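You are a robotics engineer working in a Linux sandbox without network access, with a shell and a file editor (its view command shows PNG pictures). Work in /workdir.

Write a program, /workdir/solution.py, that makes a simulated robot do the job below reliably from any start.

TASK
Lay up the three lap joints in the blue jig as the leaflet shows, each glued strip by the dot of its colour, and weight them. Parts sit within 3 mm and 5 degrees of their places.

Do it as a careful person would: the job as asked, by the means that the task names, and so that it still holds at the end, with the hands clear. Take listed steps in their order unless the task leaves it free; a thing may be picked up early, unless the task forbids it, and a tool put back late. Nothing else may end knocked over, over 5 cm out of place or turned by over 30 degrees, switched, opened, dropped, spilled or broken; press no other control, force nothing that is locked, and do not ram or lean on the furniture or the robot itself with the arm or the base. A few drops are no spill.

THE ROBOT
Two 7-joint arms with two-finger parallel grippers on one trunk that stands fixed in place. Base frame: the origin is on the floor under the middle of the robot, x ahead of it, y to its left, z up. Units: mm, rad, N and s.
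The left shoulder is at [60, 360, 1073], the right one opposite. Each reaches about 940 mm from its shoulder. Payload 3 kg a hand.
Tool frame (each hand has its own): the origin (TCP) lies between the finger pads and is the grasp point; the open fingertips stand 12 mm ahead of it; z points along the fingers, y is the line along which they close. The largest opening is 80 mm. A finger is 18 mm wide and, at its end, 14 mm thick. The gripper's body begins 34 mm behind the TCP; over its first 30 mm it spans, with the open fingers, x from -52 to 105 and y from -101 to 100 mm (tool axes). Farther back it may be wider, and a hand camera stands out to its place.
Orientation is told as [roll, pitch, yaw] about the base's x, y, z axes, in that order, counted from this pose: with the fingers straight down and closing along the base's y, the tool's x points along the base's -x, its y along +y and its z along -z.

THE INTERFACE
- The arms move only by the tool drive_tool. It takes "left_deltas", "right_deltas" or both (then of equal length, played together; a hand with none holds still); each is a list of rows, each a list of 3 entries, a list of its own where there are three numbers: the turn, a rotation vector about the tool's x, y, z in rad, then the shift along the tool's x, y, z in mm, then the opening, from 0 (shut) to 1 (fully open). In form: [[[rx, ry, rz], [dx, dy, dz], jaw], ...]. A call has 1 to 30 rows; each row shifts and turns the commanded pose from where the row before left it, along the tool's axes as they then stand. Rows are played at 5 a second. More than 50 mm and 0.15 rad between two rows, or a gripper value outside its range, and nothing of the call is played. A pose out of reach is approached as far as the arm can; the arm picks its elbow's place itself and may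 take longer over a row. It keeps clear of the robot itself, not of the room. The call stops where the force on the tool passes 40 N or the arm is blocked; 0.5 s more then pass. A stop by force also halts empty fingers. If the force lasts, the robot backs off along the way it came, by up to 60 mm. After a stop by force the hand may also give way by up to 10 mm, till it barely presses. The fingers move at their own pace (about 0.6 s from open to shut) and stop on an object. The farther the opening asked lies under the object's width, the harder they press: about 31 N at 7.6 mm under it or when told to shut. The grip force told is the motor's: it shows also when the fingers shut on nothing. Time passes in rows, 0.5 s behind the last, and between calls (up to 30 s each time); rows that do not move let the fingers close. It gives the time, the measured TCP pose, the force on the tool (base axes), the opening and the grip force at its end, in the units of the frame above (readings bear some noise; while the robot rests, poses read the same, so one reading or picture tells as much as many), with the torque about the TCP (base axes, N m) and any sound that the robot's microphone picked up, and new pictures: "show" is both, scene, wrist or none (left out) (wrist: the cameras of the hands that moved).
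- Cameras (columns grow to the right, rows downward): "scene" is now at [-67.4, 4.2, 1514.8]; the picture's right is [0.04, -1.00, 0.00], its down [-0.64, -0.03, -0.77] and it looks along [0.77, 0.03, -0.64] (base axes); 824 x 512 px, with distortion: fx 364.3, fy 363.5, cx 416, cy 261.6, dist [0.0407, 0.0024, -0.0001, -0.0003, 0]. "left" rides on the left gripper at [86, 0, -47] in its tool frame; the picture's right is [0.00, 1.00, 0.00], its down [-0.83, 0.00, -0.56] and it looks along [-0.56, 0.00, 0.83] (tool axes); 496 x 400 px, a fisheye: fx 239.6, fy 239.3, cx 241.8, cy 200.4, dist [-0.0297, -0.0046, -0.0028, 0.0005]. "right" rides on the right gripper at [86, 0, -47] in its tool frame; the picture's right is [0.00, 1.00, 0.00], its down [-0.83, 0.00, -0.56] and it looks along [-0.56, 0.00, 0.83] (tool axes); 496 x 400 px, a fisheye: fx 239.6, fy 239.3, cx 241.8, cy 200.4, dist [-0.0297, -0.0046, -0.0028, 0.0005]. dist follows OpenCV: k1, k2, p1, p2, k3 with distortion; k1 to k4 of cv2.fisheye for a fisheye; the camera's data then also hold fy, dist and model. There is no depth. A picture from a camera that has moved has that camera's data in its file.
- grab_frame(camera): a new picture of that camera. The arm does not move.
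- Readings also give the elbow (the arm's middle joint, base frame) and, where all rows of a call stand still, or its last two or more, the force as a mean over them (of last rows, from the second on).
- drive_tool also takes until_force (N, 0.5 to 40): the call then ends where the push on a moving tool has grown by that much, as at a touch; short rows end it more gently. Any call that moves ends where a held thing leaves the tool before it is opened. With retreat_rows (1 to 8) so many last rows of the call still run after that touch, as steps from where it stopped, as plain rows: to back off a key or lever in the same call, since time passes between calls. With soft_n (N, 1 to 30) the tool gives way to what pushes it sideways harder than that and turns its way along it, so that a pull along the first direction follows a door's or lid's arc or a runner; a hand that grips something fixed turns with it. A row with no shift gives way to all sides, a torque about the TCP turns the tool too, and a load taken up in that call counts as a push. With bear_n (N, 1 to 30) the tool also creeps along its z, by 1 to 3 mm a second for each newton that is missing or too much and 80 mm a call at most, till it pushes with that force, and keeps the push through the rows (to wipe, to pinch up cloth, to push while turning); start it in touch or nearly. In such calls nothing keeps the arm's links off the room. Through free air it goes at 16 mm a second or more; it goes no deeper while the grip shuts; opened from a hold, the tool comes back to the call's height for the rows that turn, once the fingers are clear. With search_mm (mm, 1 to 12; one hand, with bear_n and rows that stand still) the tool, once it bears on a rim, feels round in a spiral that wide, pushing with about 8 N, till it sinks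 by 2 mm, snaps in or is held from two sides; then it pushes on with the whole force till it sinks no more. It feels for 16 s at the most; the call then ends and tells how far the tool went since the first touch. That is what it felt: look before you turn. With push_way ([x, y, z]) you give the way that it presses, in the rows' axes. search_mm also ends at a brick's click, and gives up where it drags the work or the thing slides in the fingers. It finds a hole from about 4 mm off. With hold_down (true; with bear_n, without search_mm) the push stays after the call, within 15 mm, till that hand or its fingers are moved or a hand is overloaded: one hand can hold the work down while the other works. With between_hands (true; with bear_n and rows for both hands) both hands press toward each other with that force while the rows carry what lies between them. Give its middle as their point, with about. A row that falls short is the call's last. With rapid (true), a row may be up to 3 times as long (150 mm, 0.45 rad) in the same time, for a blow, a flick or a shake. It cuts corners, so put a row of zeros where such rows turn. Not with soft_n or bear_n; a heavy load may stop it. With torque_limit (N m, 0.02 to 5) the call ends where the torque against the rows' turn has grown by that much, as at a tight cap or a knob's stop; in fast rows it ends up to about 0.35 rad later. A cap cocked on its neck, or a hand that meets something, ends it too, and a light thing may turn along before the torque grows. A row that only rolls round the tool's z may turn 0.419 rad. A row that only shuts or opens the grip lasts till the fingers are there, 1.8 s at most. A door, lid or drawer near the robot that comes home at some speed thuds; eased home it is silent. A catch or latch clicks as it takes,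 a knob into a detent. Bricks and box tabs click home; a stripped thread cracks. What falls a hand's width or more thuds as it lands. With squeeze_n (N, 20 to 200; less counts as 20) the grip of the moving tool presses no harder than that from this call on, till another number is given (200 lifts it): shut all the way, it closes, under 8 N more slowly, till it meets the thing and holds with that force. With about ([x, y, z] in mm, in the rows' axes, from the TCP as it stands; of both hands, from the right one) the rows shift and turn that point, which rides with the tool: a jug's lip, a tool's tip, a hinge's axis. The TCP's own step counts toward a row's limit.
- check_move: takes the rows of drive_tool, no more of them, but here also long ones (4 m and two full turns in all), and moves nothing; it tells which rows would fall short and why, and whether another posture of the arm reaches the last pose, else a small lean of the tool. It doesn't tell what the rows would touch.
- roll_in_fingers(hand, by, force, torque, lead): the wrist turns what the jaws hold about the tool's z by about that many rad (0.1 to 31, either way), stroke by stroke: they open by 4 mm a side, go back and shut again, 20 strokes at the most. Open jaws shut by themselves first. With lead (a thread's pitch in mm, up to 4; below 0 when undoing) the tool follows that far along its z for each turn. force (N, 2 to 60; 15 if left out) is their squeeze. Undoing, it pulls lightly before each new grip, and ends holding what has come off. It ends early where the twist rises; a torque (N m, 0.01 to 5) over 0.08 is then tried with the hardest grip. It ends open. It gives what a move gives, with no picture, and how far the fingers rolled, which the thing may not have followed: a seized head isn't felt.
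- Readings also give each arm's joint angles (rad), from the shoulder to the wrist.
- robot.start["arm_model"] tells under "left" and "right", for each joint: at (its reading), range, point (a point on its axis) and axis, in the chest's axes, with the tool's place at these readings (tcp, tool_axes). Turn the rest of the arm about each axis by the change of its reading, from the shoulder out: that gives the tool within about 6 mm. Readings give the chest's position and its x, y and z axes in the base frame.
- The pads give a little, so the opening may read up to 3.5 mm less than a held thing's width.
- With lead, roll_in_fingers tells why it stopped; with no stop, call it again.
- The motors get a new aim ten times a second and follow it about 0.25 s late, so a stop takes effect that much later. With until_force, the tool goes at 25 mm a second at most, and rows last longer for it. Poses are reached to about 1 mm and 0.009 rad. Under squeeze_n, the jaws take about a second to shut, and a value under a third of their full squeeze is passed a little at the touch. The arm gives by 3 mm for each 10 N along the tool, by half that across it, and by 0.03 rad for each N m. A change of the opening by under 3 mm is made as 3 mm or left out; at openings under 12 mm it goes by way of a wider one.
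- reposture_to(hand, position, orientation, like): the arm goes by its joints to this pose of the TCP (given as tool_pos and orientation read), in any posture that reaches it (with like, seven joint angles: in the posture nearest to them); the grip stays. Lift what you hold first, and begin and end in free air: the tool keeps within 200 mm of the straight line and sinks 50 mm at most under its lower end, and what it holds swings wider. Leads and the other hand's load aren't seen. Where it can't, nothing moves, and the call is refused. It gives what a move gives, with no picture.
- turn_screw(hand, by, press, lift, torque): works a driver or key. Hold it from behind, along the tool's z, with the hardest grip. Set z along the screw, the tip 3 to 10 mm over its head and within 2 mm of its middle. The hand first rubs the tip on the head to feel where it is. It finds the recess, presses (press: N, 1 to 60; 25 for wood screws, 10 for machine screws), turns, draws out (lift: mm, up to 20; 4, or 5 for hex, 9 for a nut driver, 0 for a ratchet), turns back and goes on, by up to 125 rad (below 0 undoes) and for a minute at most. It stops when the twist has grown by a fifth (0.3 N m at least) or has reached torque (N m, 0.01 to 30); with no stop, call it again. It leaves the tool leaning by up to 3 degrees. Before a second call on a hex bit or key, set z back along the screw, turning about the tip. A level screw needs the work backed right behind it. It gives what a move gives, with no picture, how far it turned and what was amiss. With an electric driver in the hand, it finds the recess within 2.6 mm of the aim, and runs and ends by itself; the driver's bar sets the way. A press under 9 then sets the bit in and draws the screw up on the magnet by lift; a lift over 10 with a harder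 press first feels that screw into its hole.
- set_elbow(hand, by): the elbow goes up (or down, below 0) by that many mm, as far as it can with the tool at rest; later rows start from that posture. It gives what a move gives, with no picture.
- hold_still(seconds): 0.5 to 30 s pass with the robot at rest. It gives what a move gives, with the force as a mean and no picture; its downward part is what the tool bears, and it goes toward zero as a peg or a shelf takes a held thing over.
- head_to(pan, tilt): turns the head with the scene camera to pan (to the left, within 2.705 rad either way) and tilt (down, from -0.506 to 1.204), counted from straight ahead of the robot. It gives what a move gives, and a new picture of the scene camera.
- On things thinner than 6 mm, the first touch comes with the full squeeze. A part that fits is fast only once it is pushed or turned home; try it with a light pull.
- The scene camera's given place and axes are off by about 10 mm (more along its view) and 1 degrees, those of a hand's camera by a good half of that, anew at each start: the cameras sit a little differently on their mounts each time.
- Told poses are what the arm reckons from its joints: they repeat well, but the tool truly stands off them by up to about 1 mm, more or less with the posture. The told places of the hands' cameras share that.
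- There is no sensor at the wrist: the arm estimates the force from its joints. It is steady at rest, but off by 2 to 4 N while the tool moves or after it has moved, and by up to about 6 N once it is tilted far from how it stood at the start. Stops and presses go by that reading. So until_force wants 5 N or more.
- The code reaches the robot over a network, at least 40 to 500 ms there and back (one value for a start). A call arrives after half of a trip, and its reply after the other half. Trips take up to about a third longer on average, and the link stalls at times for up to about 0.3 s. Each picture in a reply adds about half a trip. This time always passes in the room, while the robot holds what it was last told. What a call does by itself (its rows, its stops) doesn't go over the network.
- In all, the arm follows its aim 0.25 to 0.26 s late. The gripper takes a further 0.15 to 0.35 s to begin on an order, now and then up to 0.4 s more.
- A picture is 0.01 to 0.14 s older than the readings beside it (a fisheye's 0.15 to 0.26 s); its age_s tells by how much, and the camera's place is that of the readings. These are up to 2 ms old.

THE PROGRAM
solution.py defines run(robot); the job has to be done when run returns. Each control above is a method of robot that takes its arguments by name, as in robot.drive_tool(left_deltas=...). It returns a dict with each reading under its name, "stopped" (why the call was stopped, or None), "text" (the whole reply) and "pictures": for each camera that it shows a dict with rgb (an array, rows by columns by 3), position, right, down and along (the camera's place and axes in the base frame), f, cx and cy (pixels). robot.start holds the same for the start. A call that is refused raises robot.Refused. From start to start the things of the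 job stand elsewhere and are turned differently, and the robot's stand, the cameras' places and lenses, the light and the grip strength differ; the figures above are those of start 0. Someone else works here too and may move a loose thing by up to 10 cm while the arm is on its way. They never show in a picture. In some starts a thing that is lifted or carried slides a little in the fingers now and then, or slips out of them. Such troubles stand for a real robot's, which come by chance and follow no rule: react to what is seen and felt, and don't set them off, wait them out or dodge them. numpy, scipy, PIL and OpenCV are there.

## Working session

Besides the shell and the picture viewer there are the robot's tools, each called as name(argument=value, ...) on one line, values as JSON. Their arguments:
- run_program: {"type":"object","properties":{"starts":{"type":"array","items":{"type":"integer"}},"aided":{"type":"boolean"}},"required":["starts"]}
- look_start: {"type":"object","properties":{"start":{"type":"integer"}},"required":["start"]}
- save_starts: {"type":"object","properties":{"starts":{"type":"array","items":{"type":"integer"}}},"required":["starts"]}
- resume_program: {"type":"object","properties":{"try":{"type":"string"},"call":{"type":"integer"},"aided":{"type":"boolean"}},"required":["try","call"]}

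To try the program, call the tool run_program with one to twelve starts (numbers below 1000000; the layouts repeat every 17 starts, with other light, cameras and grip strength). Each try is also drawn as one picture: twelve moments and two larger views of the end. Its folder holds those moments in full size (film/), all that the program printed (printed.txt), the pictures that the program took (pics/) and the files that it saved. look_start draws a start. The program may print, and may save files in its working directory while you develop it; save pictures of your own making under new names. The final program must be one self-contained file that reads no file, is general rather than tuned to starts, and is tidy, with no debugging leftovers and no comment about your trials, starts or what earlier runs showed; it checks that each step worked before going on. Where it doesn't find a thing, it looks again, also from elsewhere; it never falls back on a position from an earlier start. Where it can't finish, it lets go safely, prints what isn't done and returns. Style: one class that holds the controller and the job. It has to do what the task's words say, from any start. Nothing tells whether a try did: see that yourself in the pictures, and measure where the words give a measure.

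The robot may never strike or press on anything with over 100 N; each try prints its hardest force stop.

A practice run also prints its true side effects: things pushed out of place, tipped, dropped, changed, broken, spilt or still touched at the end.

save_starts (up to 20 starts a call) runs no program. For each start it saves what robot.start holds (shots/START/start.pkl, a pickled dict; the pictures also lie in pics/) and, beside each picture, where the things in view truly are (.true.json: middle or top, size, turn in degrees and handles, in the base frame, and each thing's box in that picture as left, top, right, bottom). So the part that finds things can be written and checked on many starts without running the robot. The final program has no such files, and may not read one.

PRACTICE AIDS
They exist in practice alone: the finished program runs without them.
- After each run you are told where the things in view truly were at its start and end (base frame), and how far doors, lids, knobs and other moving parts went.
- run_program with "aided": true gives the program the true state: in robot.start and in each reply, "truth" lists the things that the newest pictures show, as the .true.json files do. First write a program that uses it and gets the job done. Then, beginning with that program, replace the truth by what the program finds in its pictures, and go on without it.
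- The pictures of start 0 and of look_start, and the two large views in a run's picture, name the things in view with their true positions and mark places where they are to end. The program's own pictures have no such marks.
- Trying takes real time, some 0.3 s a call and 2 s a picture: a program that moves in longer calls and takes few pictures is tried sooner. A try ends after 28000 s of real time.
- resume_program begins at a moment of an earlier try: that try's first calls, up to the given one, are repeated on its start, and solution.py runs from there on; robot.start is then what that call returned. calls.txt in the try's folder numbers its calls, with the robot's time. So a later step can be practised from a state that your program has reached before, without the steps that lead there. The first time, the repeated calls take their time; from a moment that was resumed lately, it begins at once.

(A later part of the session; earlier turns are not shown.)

```bash
cd /workdir && cat src/40_find.py src/50_plan.py
```

```text
    # ------------------------------------------------------------------ loose parts

    def glue_step(self, views, frame):
        """How sharply the colour changes where a glued strip's glue begins."""
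        steps = [0.0]
        for view in views:
            glue, near, far = (self.colours(view, frame, [(GLUE_X + d, y, 0) for y in range(-8, 9, 2)])
                               for d in (-3.5, 3, 9.5))
            if len(glue) == len(near) == len(far) > 4:
                glue, near, far = (np.median(patch, 0) for patch in (glue, near, far))
                steps.append(np.linalg.norm(glue - near) - np.linalg.norm(near - far))
        return max(steps)

    @staticmethod
    def box(kind, frame):
        """A part as a screen that hides what lies behind it."""
        shape = SHAPES[kind]
        return frame, np.array([-shape.a - 1, -shape.b - 1, -min(shape.height, HEAD_HEIGHT) - 1]), np.array([shape.a + 1, shape.b + 1, 0.5])

    def identify(self, kind, guess, views):
        """The part that the pictures show at about this pose, or None."""
        fit = self.fit(kind, guess, views, np.array([4, 4, 1.5, 0.005, 0.005, 0.08]), reaches=(4, 2.5, 2))
        shape = SHAPES[kind]
        if fit.support < 0.75 or (kind == "strip" and (len(fit.shares) < 5 or fit.shares[4] < 0.6)):
            return None
        spots = arc(0, 0, 0, 8, 12)[:, :3] if shape.round else [(x, y, 0) for x in range(-30, 31, 6) for y in (-9, 9)]
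        colour = self.face_tint(views, fit.pose, spots)
        if colour not in {"strip": STRIP_COLOURS, "disc": ("red",), "bar": ("silver",), "weight": ("orange",)}[kind]:
            return None
        return Record(kind=kind, pose=levelled(fit.pose), support=fit.support, colour=colour if kind == "strip" else None,
                      glued=kind == "strip" and self.glue_step(views, fit.pose) > 25)

    def detect(self, views, middle):
        """The loose parts that the pictures show near a spot of the bench."""
        found = []
        for kind, shape in SHAPES.items():
            # Each level is the height of a part's top and the free room under that top for the fingers.
            if kind == "weight":
                levels = [(RACK_HEIGHT + HEAD_HEIGHT, HEAD_HEIGHT)]
            else:
                levels = [(STAND_HEIGHT + shape.height, STAND_HEIGHT + shape.height - BOARD_HEIGHT),
                          (BOARD_HEIGHT + shape.height, shape.height), (shape.height, shape.height)]
            for (top, room), view in itertools.product(levels, views):
                for guess in self.sweep(kind, view, middle, self.bench + top, 480, 9):
                    part = self.identify(kind, guess, views)
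                    if part and abs(part.pose[2, 3] - guess[2, 3]) < 4:
                        part.room = room
                        found.append(part)
        parts = []
        for part in sorted(found, key=lambda part: -part.support):
            if all(other.kind != part.kind or gap(other.pose, part.pose) > 20 for other in parts + self.laid()):
                parts.append(part)
        return parts

    def scan(self, spot, turn=0.0):
        """Look at a part of the bench from above and aslant, and note what lies there now."""
        distance = {hand: np.linalg.norm(spot[:2] - SHOULDER[hand][:2]) for hand in SIDE}
        if distance[self.hand] > 790:
            self.use(min(SIDE, key=distance.get))
        self.opening[self.hand] = FULL_OPENING
        views = [self.look_at(spot, turn, 0.1, 20, 170), self.look_at(spot, turn + 0.3, -0.3, 90, 150)]
        found, kept = self.detect(views, spot), []
        for old in self.loose:
            same = [part for part in found if part.kind == old.kind and gap(part.pose, old.pose) < 12]
            for part in same:
                # Glare can wash out both a strip's colour and its glue, but never adds them.
                part.glued = part.glued or old.glued
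                part.colour = old.colour if part.colour == "silver" else part.colour
            if not same and np.abs(old.pose[:2, 3] - spot[:2]).max() > 170:
                kept.append(old)
        self.loose = kept + found

    def parts_for(self, seat):
        return [part for part in self.loose if (part.kind, part.colour, part.glued) == (seat.kind, seat.colour, seat.glued)]

    def lacking(self):
        """The empty seats for which too few parts are known."""
        empty = [seat for seat in self.seats if seat.filled is None]
        return [seat for seat in empty if len(self.parts_for(seat)) < sum(
            (other.kind, other.colour, other.glued) == (seat.kind, seat.colour, seat.glued) for other in empty)]

    def search(self, spots):
        """Scan these spots, then the whole bench and from other sides, till no part is lacking."""
        x, y = self.jig[:2, 3]
        rounds = [(np.array(spot), turn) for turn in (0.0, -0.7) for spot in spots]
        rounds += [(np.array([x + dx, y + dy]), turn) for dx, turn, row in (
            (0, 0.4, (290, -290, 0)), (-30, -0.3, (450, 150, -150, -450)), (-130, 0.0, (-300, 0, 300))) for dy in row]
        for spot, turn in rounds:
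            if not self.lacking():
                break
            self.scan(spot, turn)

    # ------------------------------------------------------------------ planning grips

    def laid(self):
        """The parts that are in the jig, with their poses in the base frame."""
        return [Record(kind=seat.kind, pose=self.jig @ seat.filled) for seat in self.seats if seat.filled is not None]

    def blocks(self, without):
        """What stands on the bench: each its top's frame, half length, half width and whether it is round."""
        blocks = [(self.jig @ pose(z=-PLATE_DROP), 120, 100, False)]
        for y, side in itertools.product(RAILS, (1, -1)):
            blocks += [(self.jig @ pose(48 * side, y), 48, 8, False),
                       (self.jig @ pose(PIN_X * side, y, PIN_HEIGHT), 3, 3, True),
                       (self.jig @ pose(GUIDE_X * side, y + GUIDE_Y, GUIDE_HEIGHT), 2.5, 2.5, True),
                       (self.jig @ pose(GUIDE_X * side, y - GUIDE_Y, GUIDE_HEIGHT), 2.5, 2.5, True)]
        for y in (POST_Y, -POST_Y):
            blocks += [(self.jig @ pose(0, y, POST_SHOULDER), 8, 8, True),
                       (self.jig @ pose(0, y, POST_HEIGHT), 4, 4, True)]
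        for part in self.laid() + self.loose:
            shape = SHAPES[part.kind]
            if part is not without:
                blocks.append((part.pose, shape.a, shape.b, shape.round))
        for part in self.loose:
            shape, rim = SHAPES[part.kind], 16 if part.kind == "weight" else 35
            blocks.append((raised(part.pose, -part.room), shape.a + rim, shape.b + rim, shape.round))
        return blocks

    def ground(self, margin, without=None):
        """A map of heights, a cell to the millimetre, with everything widened by the margin."""
        heights = np.full(MAP_SIZE[::-1], self.bench, np.float32)
        for frame, a, b, is_round in sorted(self.blocks(without), key=lambda block: block[0][2, 3]):
            rim = arc(0, 0, 0, 1, 20)[:, :3] if is_round else np.array([(1, 1, 0), (1, -1, 0), (-1, -1, 0), (-1, 1, 0)])
            cells = apply(frame, rim * [a + margin, b + margin, 0])[:, :2] - MAP_CORNER
            cv2.fillConvexPoly(heights, np.rint(8 * cells).astype(np.int32), float(frame[2, 3]), shift=3)
        return heights

    def hand_cloud(self, kind):
        """Points on the hand's surface as it opens round such a part; all but the pads keep 2 mm off."""
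        width, cloud = 2 * SHAPES[kind].b, []
        for number, (low, high) in enumerate(self.hand_boxes(width, width + JAW_PLAY)):
            extra = 0 if number < 2 else 2
            axes = [np.linspace(a - extra, b + extra, int((b - a) / 4) + 2) for a, b in zip(low, high)]
            points = np.stack(np.meshgrid(*axes), -1).reshape(-1, 3)
            cloud.append(points[((points <= low - extra) | (points >= high + extra)).any(1)])
        return np.vstack(cloud)

    @staticmethod
    def clearance(heights, points):
        i, j = np.clip(np.rint(points[:, :2] - MAP_CORNER).astype(int), 0, np.array(MAP_SIZE) - 1).T
        return (points[:, 2] - heights[j, i]).min()

    def pose_cost(self, hand, tool, cloud, grounds):
        """How awkward it is to work at this pose; infinite if the hand cannot."""
        (spare, twist), (spare_above, _) = self.reach(hand, tool), self.reach(hand, raised(tool, 45))
        spare = min(spare, spare_above)
        if spare < LEAST_SPARE or abs(twist) > TWIST_RANGE - 0.02:
            return np.inf
        points = apply(tool, cloud)
        if self.clearance(grounds[0], points) < 0.1:
            return np.inf
        camera_out = max(tool[0, 0], 0)
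        return (0.3 * max(25 - spare, 0) + 20 * max(abs(twist) - TWIST_RANGE + 0.2, 0) + 0.3 * abs(twist)
                + 4 * camera_out + sum(2 * (self.clearance(wider, points) < 0.1) for wider in grounds[1:]))

    @staticmethod
    def grips(part):
        """Ways to hold a part, the plainest first: each a cost and the tool's pose in the part's frame."""
        shape = SHAPES[part.kind]
        depth = min(part.room - (2.2 if part.room > 6 else 0.2), shape.grip_depth)
        sides, offsets = ((0, np.pi), range(-6, 31, 4)) if part.kind == "strip" else ((0,), (0,))
        rolls = (0, 3, -3, 5, -5, 7, -7) if part.kind in ("strip", "disc") else (0, 7, -7, 14, -14)
        grips = []
        for side, offset, pitch, roll in itertools.product(sides, offsets, range(-25, 36, 5), rolls):
            p, r = np.radians(pitch), np.radians(roll)
            drop = abs(np.sin(r)) * np.cos(p)
            outer = shape.b + JAW_PLAY / 2 + 14
            if depth - (outer + shape.b) * drop < min(depth, shape.least_depth):
                continue
            height = 12 * np.cos(p) * np.cos(r) + 9 * abs(np.sin(p)) + outer * drop - depth
            # A leaning hand is shifted so that the middle of what the pads cover lies at the offset.
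            shift = np.sin(p) * min(12 - depth / 2, 12) * (1 if shape.round else 0)
            grip = pose(offset, 0, height, yaw=side) @ pose(shift, 0, 0, r, p) @ DOWN
            cost = 0.25 * abs(pitch) + 0.3 * max(-10 - pitch, 0) + 0.9 * abs(roll) + 0.08 * abs(offset - 14) * (part.kind == "strip")
            grips.append((cost, grip))
        return sorted(grips, key=lambda entry: entry[0])

    def best_spin(self, hand, kind, frame, grip, cloud, grounds):
        """The cheapest of the turns under which the part looks the same: its cost and the turn."""
        spins = {"strip": [0], "bar": [0, np.pi]}.get(kind, np.radians(np.arange(0, 360, 6)))
        return min((self.pose_cost(hand, frame @ pose(yaw=spin) @ grip, cloud, grounds), spin) for spin in spins)

    def plan(self, part, goal, hands=tuple(SIDE)):
        """The best way to take a part from where it lies to the goal pose, or None."""
        cloud = self.hand_cloud(part.kind)
        grounds = [self.ground(margin, part) for margin in MARGINS]
        best = Record(cost=np.inf)
        for (cost, grip), hand in itertools.product(self.grips(part), hands):
            if cost >= best.cost:
                break
            put_cost, put_spin = self.best_spin(hand, part.kind, goal, grip, cloud, grounds)
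            if cost + put_cost < best.cost:
                take_cost, take_spin = self.best_spin(hand, part.kind, part.pose, grip, cloud, grounds)
                cost += put_cost + take_cost + 2 * (hand != self.hand)
                if cost < best.cost:
                    best = Record(cost=cost, part=part, hand=hand, grip=grip, take_spin=take_spin, put_spin=put_spin)
        return best if best.cost < np.inf else None
```

```bash
cd /workdir && cat src/60_job.py src/90_run.py dev/debug.py dev/off.py dev/t7.py
```

```text
    # ------------------------------------------------------------------ taking a part

    def refind(self, part, view):
        """Correct a loose part's pose from a closer picture. Tells whether it is still where it was."""
        near = self.around(part.pose, x=(3, 1), y=(3, 1))
        fit = self.fit(part.kind, self.best_of(part.kind, near, view), [view], np.array([3, 3, 0.7, 0.004, 0.004, 0.05]))
        if fit.support < 0.65 or gap(fit.pose, part.pose) > 6:
            return False
        part.pose = levelled(fit.pose)
        return True

    def holding(self):
        return abs(self.reply[self.hand + "_width"] + 1 - 2 * SHAPES[self.load.kind].b) < 3.5

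    def take(self, plan):
        """Pick a part up as planned. Tells whether it is now in the hand."""
        part = plan.part
        self.use(plan.hand)
        self.opening[self.hand] = 2 * SHAPES[part.kind].b + JAW_PLAY

        def grasp():
            return part.pose @ pose(yaw=plan.take_spin) @ plan.grip

        if not (self.travel(raised(grasp(), 45)) and self.refind(part, self.look())
                and self.drive([self.stance(self.hand, raised(grasp(), 22))], 10, until_force=10)
                and self.refind(part, self.look())):
            return False
        self.nudge(raised(grasp(), 11), step=6, until_force=8)
        if not self.nudge(grasp(), step=2, until_force=8):
            if self.tool[2, 3] - grasp()[2, 3] > 3:
                return False
            self.rise(0.7)
        self.set_opening(0.0)
        self.load = Record(kind=part.kind, held=inverse(plan.grip), part=part, source=self.tool)
        if not self.holding():
            self.let_go()
            return False
        self.loose = [other for other in self.loose if other is not part]
        self.rise(40, step=6)
        return True

    def let_go(self):
        """Open the fingers just enough, and draw them up."""
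        self.set_opening(2 * SHAPES[self.load.kind].b + JAW_PLAY)
        self.load = None
        self.rise(40, step=8)

    # ------------------------------------------------------------------ placing a part

    def see_load(self, view):
        """Measure how the part lies in the fingers. Tells whether it was seen there."""
        kind = "whole weight" if self.load.kind == "weight" else self.load.kind
        expected = view.tool @ self.load.held
        fit = self.fit(kind, expected, [view], np.array([2, 0.7, 0.7, 0.015, 0.025, 0.015]))
        if fit.support < 0.6:
            return False
        self.load.held = inverse(view.tool) @ fit.pose
        return True

    def screens(self, view, but=None):
        """What may hide the jig in a picture: the posts, the parts that are laid and the one in the hand."""
        screens = [(self.jig @ pose(0, y), np.array([-8, -8, -PLATE_DROP]), np.array([8, 8, POST_SHOULDER]))
                   for y in (POST_Y, -POST_Y)]
        screens += [self.box(part.kind, part.pose) for part in self.laid() if part.kind != but]
        if self.load:
            screens.append(self.box(self.load.kind, view.tool @ self.load.held))
        return screens

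    def see_jig(self, view):
        """Correct the jig's pose from a close picture. Tells whether it was seen."""
        fit = self.fit("jig", self.jig, [view], np.array([1.5, 1.5, 0.7, 0.004, 0.004, 0.008]), self.screens(view), (4, 2.5, 2))
        if fit.support < 0.55:
            return False
        self.jig = levelled(fit.pose)
        return True

    def seat_pose(self, seat, view):
        """Where the part belongs: by the jig, but for a weight by its hole in the bar."""
        goal = self.jig @ seat.place
        if seat.kind == "weight":
            bar = next(part.pose for part in self.laid() if part.kind == "bar")
            screens = self.screens(view, but="bar")[2:]
            fit = self.fit("bar", bar, [view], np.array([1.5, 1.5, 0.5, 0.004, 0.004, 0.01]), screens, (4, 2.5, 2))
            if fit.support > 0.55:
                holes = apply(fit.pose, [(x, 0, 0) for x, _ in SHAPES["bar"].holes])
                goal[:2, 3] = min(holes[:, :2], key=lambda hole: np.linalg.norm(hole - goal[:2, 3]))
        return goal

    @staticmethod
    def misfit(kind, frame, goal):
        """How far a part's holes and ends lie from where they would at the goal, seen from above."""
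        shape = SHAPES[kind]
        points = [(0, 0, -shape.height)] if shape.round else [(x, 0, -shape.height) for x in (12 - shape.a, shape.a - 12)]
        return np.linalg.norm((apply(frame, points) - apply(goal, points))[:, :2], axis=1).max()

    def align(self, seat, spin):
        """Bring the part just above its pins, by what the hand's camera shows. Gives its goal pose, or None."""
        for _ in range(7):
            view = self.look()
            if not (self.holding() and self.see_load(view) and self.see_jig(view)):
                return None
            goal, now = self.seat_pose(seat, view) @ pose(yaw=spin), view.tool @ self.load.held
            above = now[2, 3] - goal[2, 3] - seat.entry
            if above < 5 and self.misfit(seat.kind, now, goal) < (0.7 if seat.kind in ("bar", "weight") else 0.4):
                break
            height = seat.entry + (7 if above > 15 else 3)
            self.nudge(raised(goal, height) @ inverse(self.load.held), step=8, until_force=10)
        return goal

    def put(self, seat, spin):
        """Carry the part to its seat and lower it home. Tells whether it was let go there."""
        self.travel(raised(self.jig @ seat.place @ pose(yaw=spin), seat.entry + 15) @ inverse(self.load.held))
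        for _ in range(4):
            goal = self.align(seat, spin)
            if goal is None:
                return False
            self.lower((self.tool @ self.load.held)[2, 3] - goal[2, 3] + 2.5, step=1.5, force=7)
            if (self.tool @ self.load.held)[2, 3] - goal[2, 3] < 2.5:
                self.let_go()
                return True
            self.rise(goal[2, 3] + seat.entry + 7 - (self.tool @ self.load.held)[2, 3], step=4)
        return False

    def inspect(self, seat, spin):
        """Look whether the part that was let go lies in its seat, and note it if so."""
        view = self.look()
        self.see_jig(view)
        goal = self.jig @ seat.place @ pose(yaw=spin)
        fit = self.fit(seat.kind, goal, [view], np.array([2, 2, 1.5, 0.02, 0.02, 0.03]))
        if fit.support > 0.6 and self.misfit(seat.kind, fit.pose, goal) < 2.5 and abs(fit.pose[2, 3] - goal[2, 3]) < 2.5:
            seat.filled = seat.place
        return seat.filled is not None

    # ------------------------------------------------------------------ the job

    def prepare(self):
        """Clear the view, measure the jig with both hands' cameras, read its dots and find the parts."""
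        for self.hand in SIDE:
            self.park()
        self.jig = self.glimpse_jig()
        views = []
        for hand in ("right", "left"):
            self.use(hand)
            views += self.measure_jig(self.jig)
            self.scan(self.jig[:2, 3] + (0, 290 * SIDE[hand]))
        self.seats = self.list_seats(views)
        if not self.seats:
            raise RuntimeError("the colours of the jig's dots could not be read")

    def lay(self, seat):
        """Get a part into this seat, looking again and starting over where a step fails."""
        spots = []
        for _ in range(6):
            self.search(spots)
            plans = [self.plan(part, self.jig @ seat.place) for part in self.parts_for(seat)]
            if not any(plans):
                raise RuntimeError(f"no part for the {seat.name} is in sight and in reach")
            plan = min(filter(None, plans), key=lambda plan: plan.cost)
            spots = [plan.part.pose[:2, 3]]
            if not self.take(plan):
                self.scan(spots[0])
            elif not self.put(seat, plan.put_spin):
                raise RuntimeError(f"the {seat.name} could not be placed")
            elif self.inspect(seat, plan.put_spin):
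                return
            else:
                raise RuntimeError(f"the {seat.name} does not lie right")
        raise RuntimeError(f"the {seat.name} could not be laid")

    def run(self):
        try:
            self.prepare()
            for seat in self.seats:
                self.lay(seat)
            print("The three lap joints are laid up and weighted.")
        except (RuntimeError, self.robot.Refused) as trouble:
            print(f"Stopped: {trouble}.")
            print("Not done:", ", ".join(seat.name for seat in self.seats if seat.filled is None) or "everything")
        if not self.load:
            self.park()


def run(robot):
    LapJointJob(robot).run()


# ---- practice-only logging
import time as _time, pickle as _pickle, traceback as _tb
np.set_printoptions(precision=2, suppress=True, linewidth=200)
def _n(f):
    v = numbers(f); return '[%.2f %.2f %.2f | %.1f %.1f %.1f]' % (*v[:3], *np.degrees(v[3:]))
class Debug(LapJointJob):
    count = 0; calls = 0; quiet = False; last_view = None; marks = []
    def drive(self, stances, step=40.0, **o):
        ok = super().drive(stances, step, **o)
        h = self.hand; r = self.reply; m = numbers(self.tool @ DOWN) - self.aim[h]; m[3:] = wrap(m[3:]) * 1000
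        if not o.get('show'):
            print(f"   t{r['time_s']:.1f} {h[0]} {_n(self.tool @ DOWN)} miss {m.round(1)} F {r[h + '_ft_force']} w {r[h + '_width']} sp {self.reach(h, self.tool)[0]:.0f}",
                  '' if ok else 'NOT THERE ' + str(r['stopped'])[:110] + (' REACH' if 'out of reach' in r['text'] else ''),
                  ' '.join(l for l in r['text'].split('\n') if 'sound' in l.lower() or 'heard' in l.lower()))
        return ok
    def flush(self):
        v = self.last_view
        if v is None: return
        im = cv2.resize(np.clip(v.image, 0, 255).astype(np.uint8), None, fx=2, fy=2, interpolation=cv2.INTER_CUBIC)
        for kind, fr, scr in self.marks:
            f = self.edges(v, kind, fr, 2, scr); at = self.project(v, apply(fr, f.own))
            for p, g in zip(at, f.good & (np.abs(f.offset) < 1.3)):
                cv2.circle(im, (int((p[0] + .5) * 2), int((p[1] + .5) * 2)), 1, (0, 255, 0) if g else (255, 0, 255), -1)
        cv2.putText(im, str(self.count), (8, 30), 0, 1, (255, 255, 0), 2)
        cv2.imwrite(f'v{self.count:03d}.jpg', im[..., ::-1])
        d = dict(vars(v)); d['image'] = None
        _pickle.dump(dict(view=d, gain=self.gain, marks=self.marks, state=self.state), open(f'v{self.count:03d}.pkl', 'wb'))
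        self.last_view = None
    def look(self):
        self.flush(); v = super().look(); self.count += 1; self.last_view = v; self.marks = []
        self.state = _pickle.dumps({k: x for k, x in vars(self).items() if k in ('aim', 'opening', 'hand', 'gain', 'mount', 'bench', 'jig', 'seats', 'loose', 'load')})
        if self.reply.get('truth') and self.load:
            T = [t for t in self.reply['truth'] if self.load.kind in t['name'].split()[-1]]
            if T:
                t = min(T, key=lambda t: np.linalg.norm(np.array(t['centre']) - v.tool[:3, 3])); print('      truth', t['name'], t['centre'], t['yaw'], t['tilt'], t['foot_top_z'])
        return v
    def fit(self, kind, frame, views, spread, screens=(), reaches=(6, 4, 2.5, 2)):
        f = super().fit(kind, frame, views, spread, screens, reaches)
        if not self.quiet:
            self.marks.append((kind, f.pose, screens))
            print(f"    v{self.count} fit {kind} {_n(f.pose)} d {_n(inverse(frame) @ f.pose)} sup {f.support:.2f}", np.array(list(f.shares.values())).round(1) if kind != 'jig' else len(f.shares))
        return f
    def detect(self, views, middle):
        self.quiet = True; t = _time.process_time(); P = super().detect(views, middle); self.quiet = False
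        print('  detect', middle, '%.1fs' % (_time.process_time() - t))
        for p in P: print('     ', p.kind, p.colour, p.glued, _n(p.pose), 'sup %.2f' % p.support, p.room); self.marks.append((p.kind, p.pose, ()))
        return P
    def match_jig(self, view, guess, screens=()):
        self.quiet = True; f = super().match_jig(view, guess, screens); self.quiet = False
        self.marks.append(('jig', f.pose, screens)); print(f'    v{self.count} match', _n(f.pose), '%.2f' % f.support); return f
    def calibrate(self, *a):
        r = super().calibrate(*a); print('  calibrated', _n(r[0]), 'res %.2f' % r[1], _n(self.mount[self.hand])); return r
    def lay(self, seat):
        print('== LAY', seat.name); return super().lay(seat)
    def take(self, plan):
        print('  TAKE', plan.hand, 'cost %.1f' % plan.cost, 'grip', _n(plan.grip @ DOWN), 'spins', round(np.degrees(plan.take_spin)), round(np.degrees(plan.put_spin)), 'part', _n(plan.part.pose))
        r = super().take(plan); print('  taken' if r else '  TAKE FAILED'); return r
    def misfit(self, kind, frame, goal):
        m = super().misfit(kind, frame, goal); print('      misfit %.2f' % m, _n(inverse(goal) @ frame)); return m


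def run(robot):
    job = Debug(robot)
    try:
        job.run()
    except Exception:
        print(_tb.format_exc())
    job.flush()
import sys,pickle,time,glob; sys.path.insert(0,'/workdir/dev')
exec(''.join(open(f).read() for f in sorted(glob.glob('/workdir/src/[0-8]*.py'))))
from lay import layout
np.set_printoptions(precision=2,suppress=True,linewidth=170)
def job():
    return LapJointJob(Record(start=pickle.load(open('/workdir/shots/0/start.pkl','rb'))))
def reply(l):
    h=l['hand']; r={'pictures':{h:l['pic']}}
    if h!='scene': r.update({h+'_tool_pos':l['pos'],h+'_orientation':l['ori'],h+'_width':l['w']})
    return r
def draw(j,v,items,scale=2):
    im=cv2.resize(np.clip(v.image,0,255).astype(np.uint8),None,fx=scale,fy=scale,interpolation=cv2.INTER_CUBIC)
    for it in items:
        kind,fr=it[:2]; scr=it[2] if len(it)>2 else ()
        f=j.edges(v,kind,fr,2,scr)
        at=j.project(v,apply(fr,f.own))
        for p,g in zip(at,f.good&(np.abs(f.offset)<1.3)):
            cv2.circle(im,(int((p[0]+.5)*scale),int((p[1]+.5)*scale)),1,(0,255,0) if g else (255,0,255),-1)
    return im
def save(ims,name='dev/a.png',cols=2):
    while len(ims)%cols: ims=ims+[np.zeros_like(ims[0])]
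    cv2.imwrite(name,np.vstack([np.hstack(ims[i:i+cols]) for i in range(0,len(ims),cols)])[...,::-1])
def loadv(run,k):
    d=pickle.load(open(f'/workdir/runs/{run}/v{k:03d}.pkl','rb')); j=job(); vars(j).update(pickle.loads(d['state']))
    v=Record(**d['view']); v.image=np.asarray(v.lens['rgb'],np.float32)*d['gain'][v.camera]
    return j,v,d['marks']
def N(f):
    v=numbers(f); return '[%.2f %.2f %.2f | %.1f %.1f %.1f]'%(*v[:3],*np.degrees(v[3:]))
from off import *
from scipy.optimize import least_squares
from scipy.sparse import lil_matrix
cal=pickle.load(open('dev/cal.pkl','rb'))
names='La Wb D dotx dotz dotr Pa Pb Pz pinx pinr postr postz gx gy gr'.split()
P0=np.array([96,8,10,-108,-10,8,119.6,99.5,-10,81.75,3,8,26,22,16,2.5]); P=P0.copy()
def peg(x,y,r,z0,z1,eye,n=5):
    f=np.arctan2(eye[1]-y,eye[0]-x); h=np.pi/2-.03
    return np.vstack([arc(x,y,z0,r,n,f,1.0)]+[line((x+r*np.cos(f+s*h),y+r*np.sin(f+s*h),z0+1),(x+r*np.cos(f+s*h),y+r*np.sin(f+s*h),z1),3) for s in(1,-1)])
def outl(kind,eye=(0,0,1e6)):
    La,Wb,D,dx,dz,dr,Pa,Pb,Pz,px,pr,qr,qz,gx,gy,gr=P
    return ([(run,D) for y in RAILS for run in oblong(y,0,La,Wb,24,4)]+[(arc(dx,y,dz,dr,14),0) for y in RAILS]+[(run,0) for run in oblong(0,Pz,Pa,Pb,16,16)]
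      +[(peg(s*px,y,pr,0,6,eye),0) for y in RAILS for s in (1,-1)]+[(peg(0,s*88,qr,-D,qz-2,eye,8),0) for s in(1,-1)]+[(arc(0,s*88,qz,qr,12),0) for s in(1,-1)])
V=[]
for s in [2,3,4,5,6,10,12,13,15,18]:
    L=pickle.load(open(f'runs/007_start{s}/log.pkl','rb')); j=job(); j.mount,j.gain,jig=cal[s]
    for l in L:
        if l['tag']=='jig':
            v=j.make_view(reply(l),l['hand']); V.append([v,j.fit('jig',jig,[v],np.array([3,3,3,.02,.02,.02])).pose,()])
for k in (27,28,29,33,40,41,44,45,48,50,51,54,56,59,62,64,66,69,72,78):
    j,v,M=loadv('008_start7',k); V+=[[v,fr,scr] for kind,fr,scr in M if kind=='jig']
j=job(); j.outline=outl
def table(eye): return np.vstack([p for p,_ in outl('jig',eye)])
for it in range(2):
    obs=[]
    for v,fr,scr in V:
        f=j.edges(v,'jig',fr,2.5,scr); eye=apply(inverse(fr),v.eye[:3,3]); T=table(eye)
        g=f.good; d=np.linalg.norm(f.own[g][:,None,:2]-T[None,:,:2],axis=2)+1e-3*np.abs(f.own[g][:,None,2]-T[None,:,2]); idx=d.argmin(1)
        obs.append((idx,(f.own[g][:,2]-T[idx,2])<-1,f.at[g],f.across[g],eye,f.run[g]))
    def res1(i,x):
        v,fr,_=V[i]; idx,low,at,ac,eye,_=obs[i]; o=table(eye)[idx,:3].copy(); o[low,2]-=P[2]
        return ((j.project(v,apply(fr@pose(*x),o))-at)*ac).sum(1)
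    X=np.zeros((len(V),6))
    for gn in range(5):
        H=np.eye(len(P))*1e-2; b=(P-P0)*1e-2; keep=[]
        for i in range(len(V)):
            r=res1(i,X[i]); w=1/(1+(r/.5)**2); Jx=np.stack([(res1(i,X[i]+e*1e-4)-r)*1e4 for e in np.eye(6)],1); Jp=[]
            for k in range(len(P)):
                P[k]+=1e-3; Jp.append((res1(i,X[i])-r)*1e3); P[k]-=1e-3
            Jp=np.stack(Jp,1); A=np.linalg.inv(Jx.T*w@Jx); C=Jx.T*w@Jp; gx=Jx.T*w@r
            H+=Jp.T*w@Jp-C.T@A@C; b+=Jp.T*w@r-C.T@A@gx; keep.append((A,C,gx))
        dp=-np.linalg.solve(H,b); P+=dp
        for i,(A,C,gx) in enumerate(keep): X[i]-=A@(gx+C@dp)
    R=[res1(i,X[i]) for i in range(len(V))]
    for i in range(len(V)): V[i][1]=V[i][1]@pose(*X[i])
    print(dict(zip(names,P.round(2).tolist())))
for nm,sl in (('far',slice(0,80)),('near',slice(80,None))):
    r=np.concatenate(R[sl]); run=np.concatenate([o[5] for o in obs[sl]]); low=np.concatenate([o[1] for o in obs[sl]])
    for t,m in dict(long=(run<12)&(run%4<2)&~low,longlow=(run<12)&(run%4<2)&low,end=(run<12)&(run%4>=2)&~low,endlow=(run<12)&(run%4>=2)&low,dot=(run>=12)&(run<15),plate=(run>=15)&(run<19),pin=(run>=19)&(run<25),post=(run>=25)&(run<27),posttop=run>=27).items():
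        print(nm,t,m.sum(),'med %.2f mad %.2f'%(np.median(r[m]),np.median(np.abs(r[m]))))
save([draw(j,V[i][0],[('jig',V[i][1],V[i][2])],3)[100:1000,250:1250] for i in (1,2,82,92)])
```

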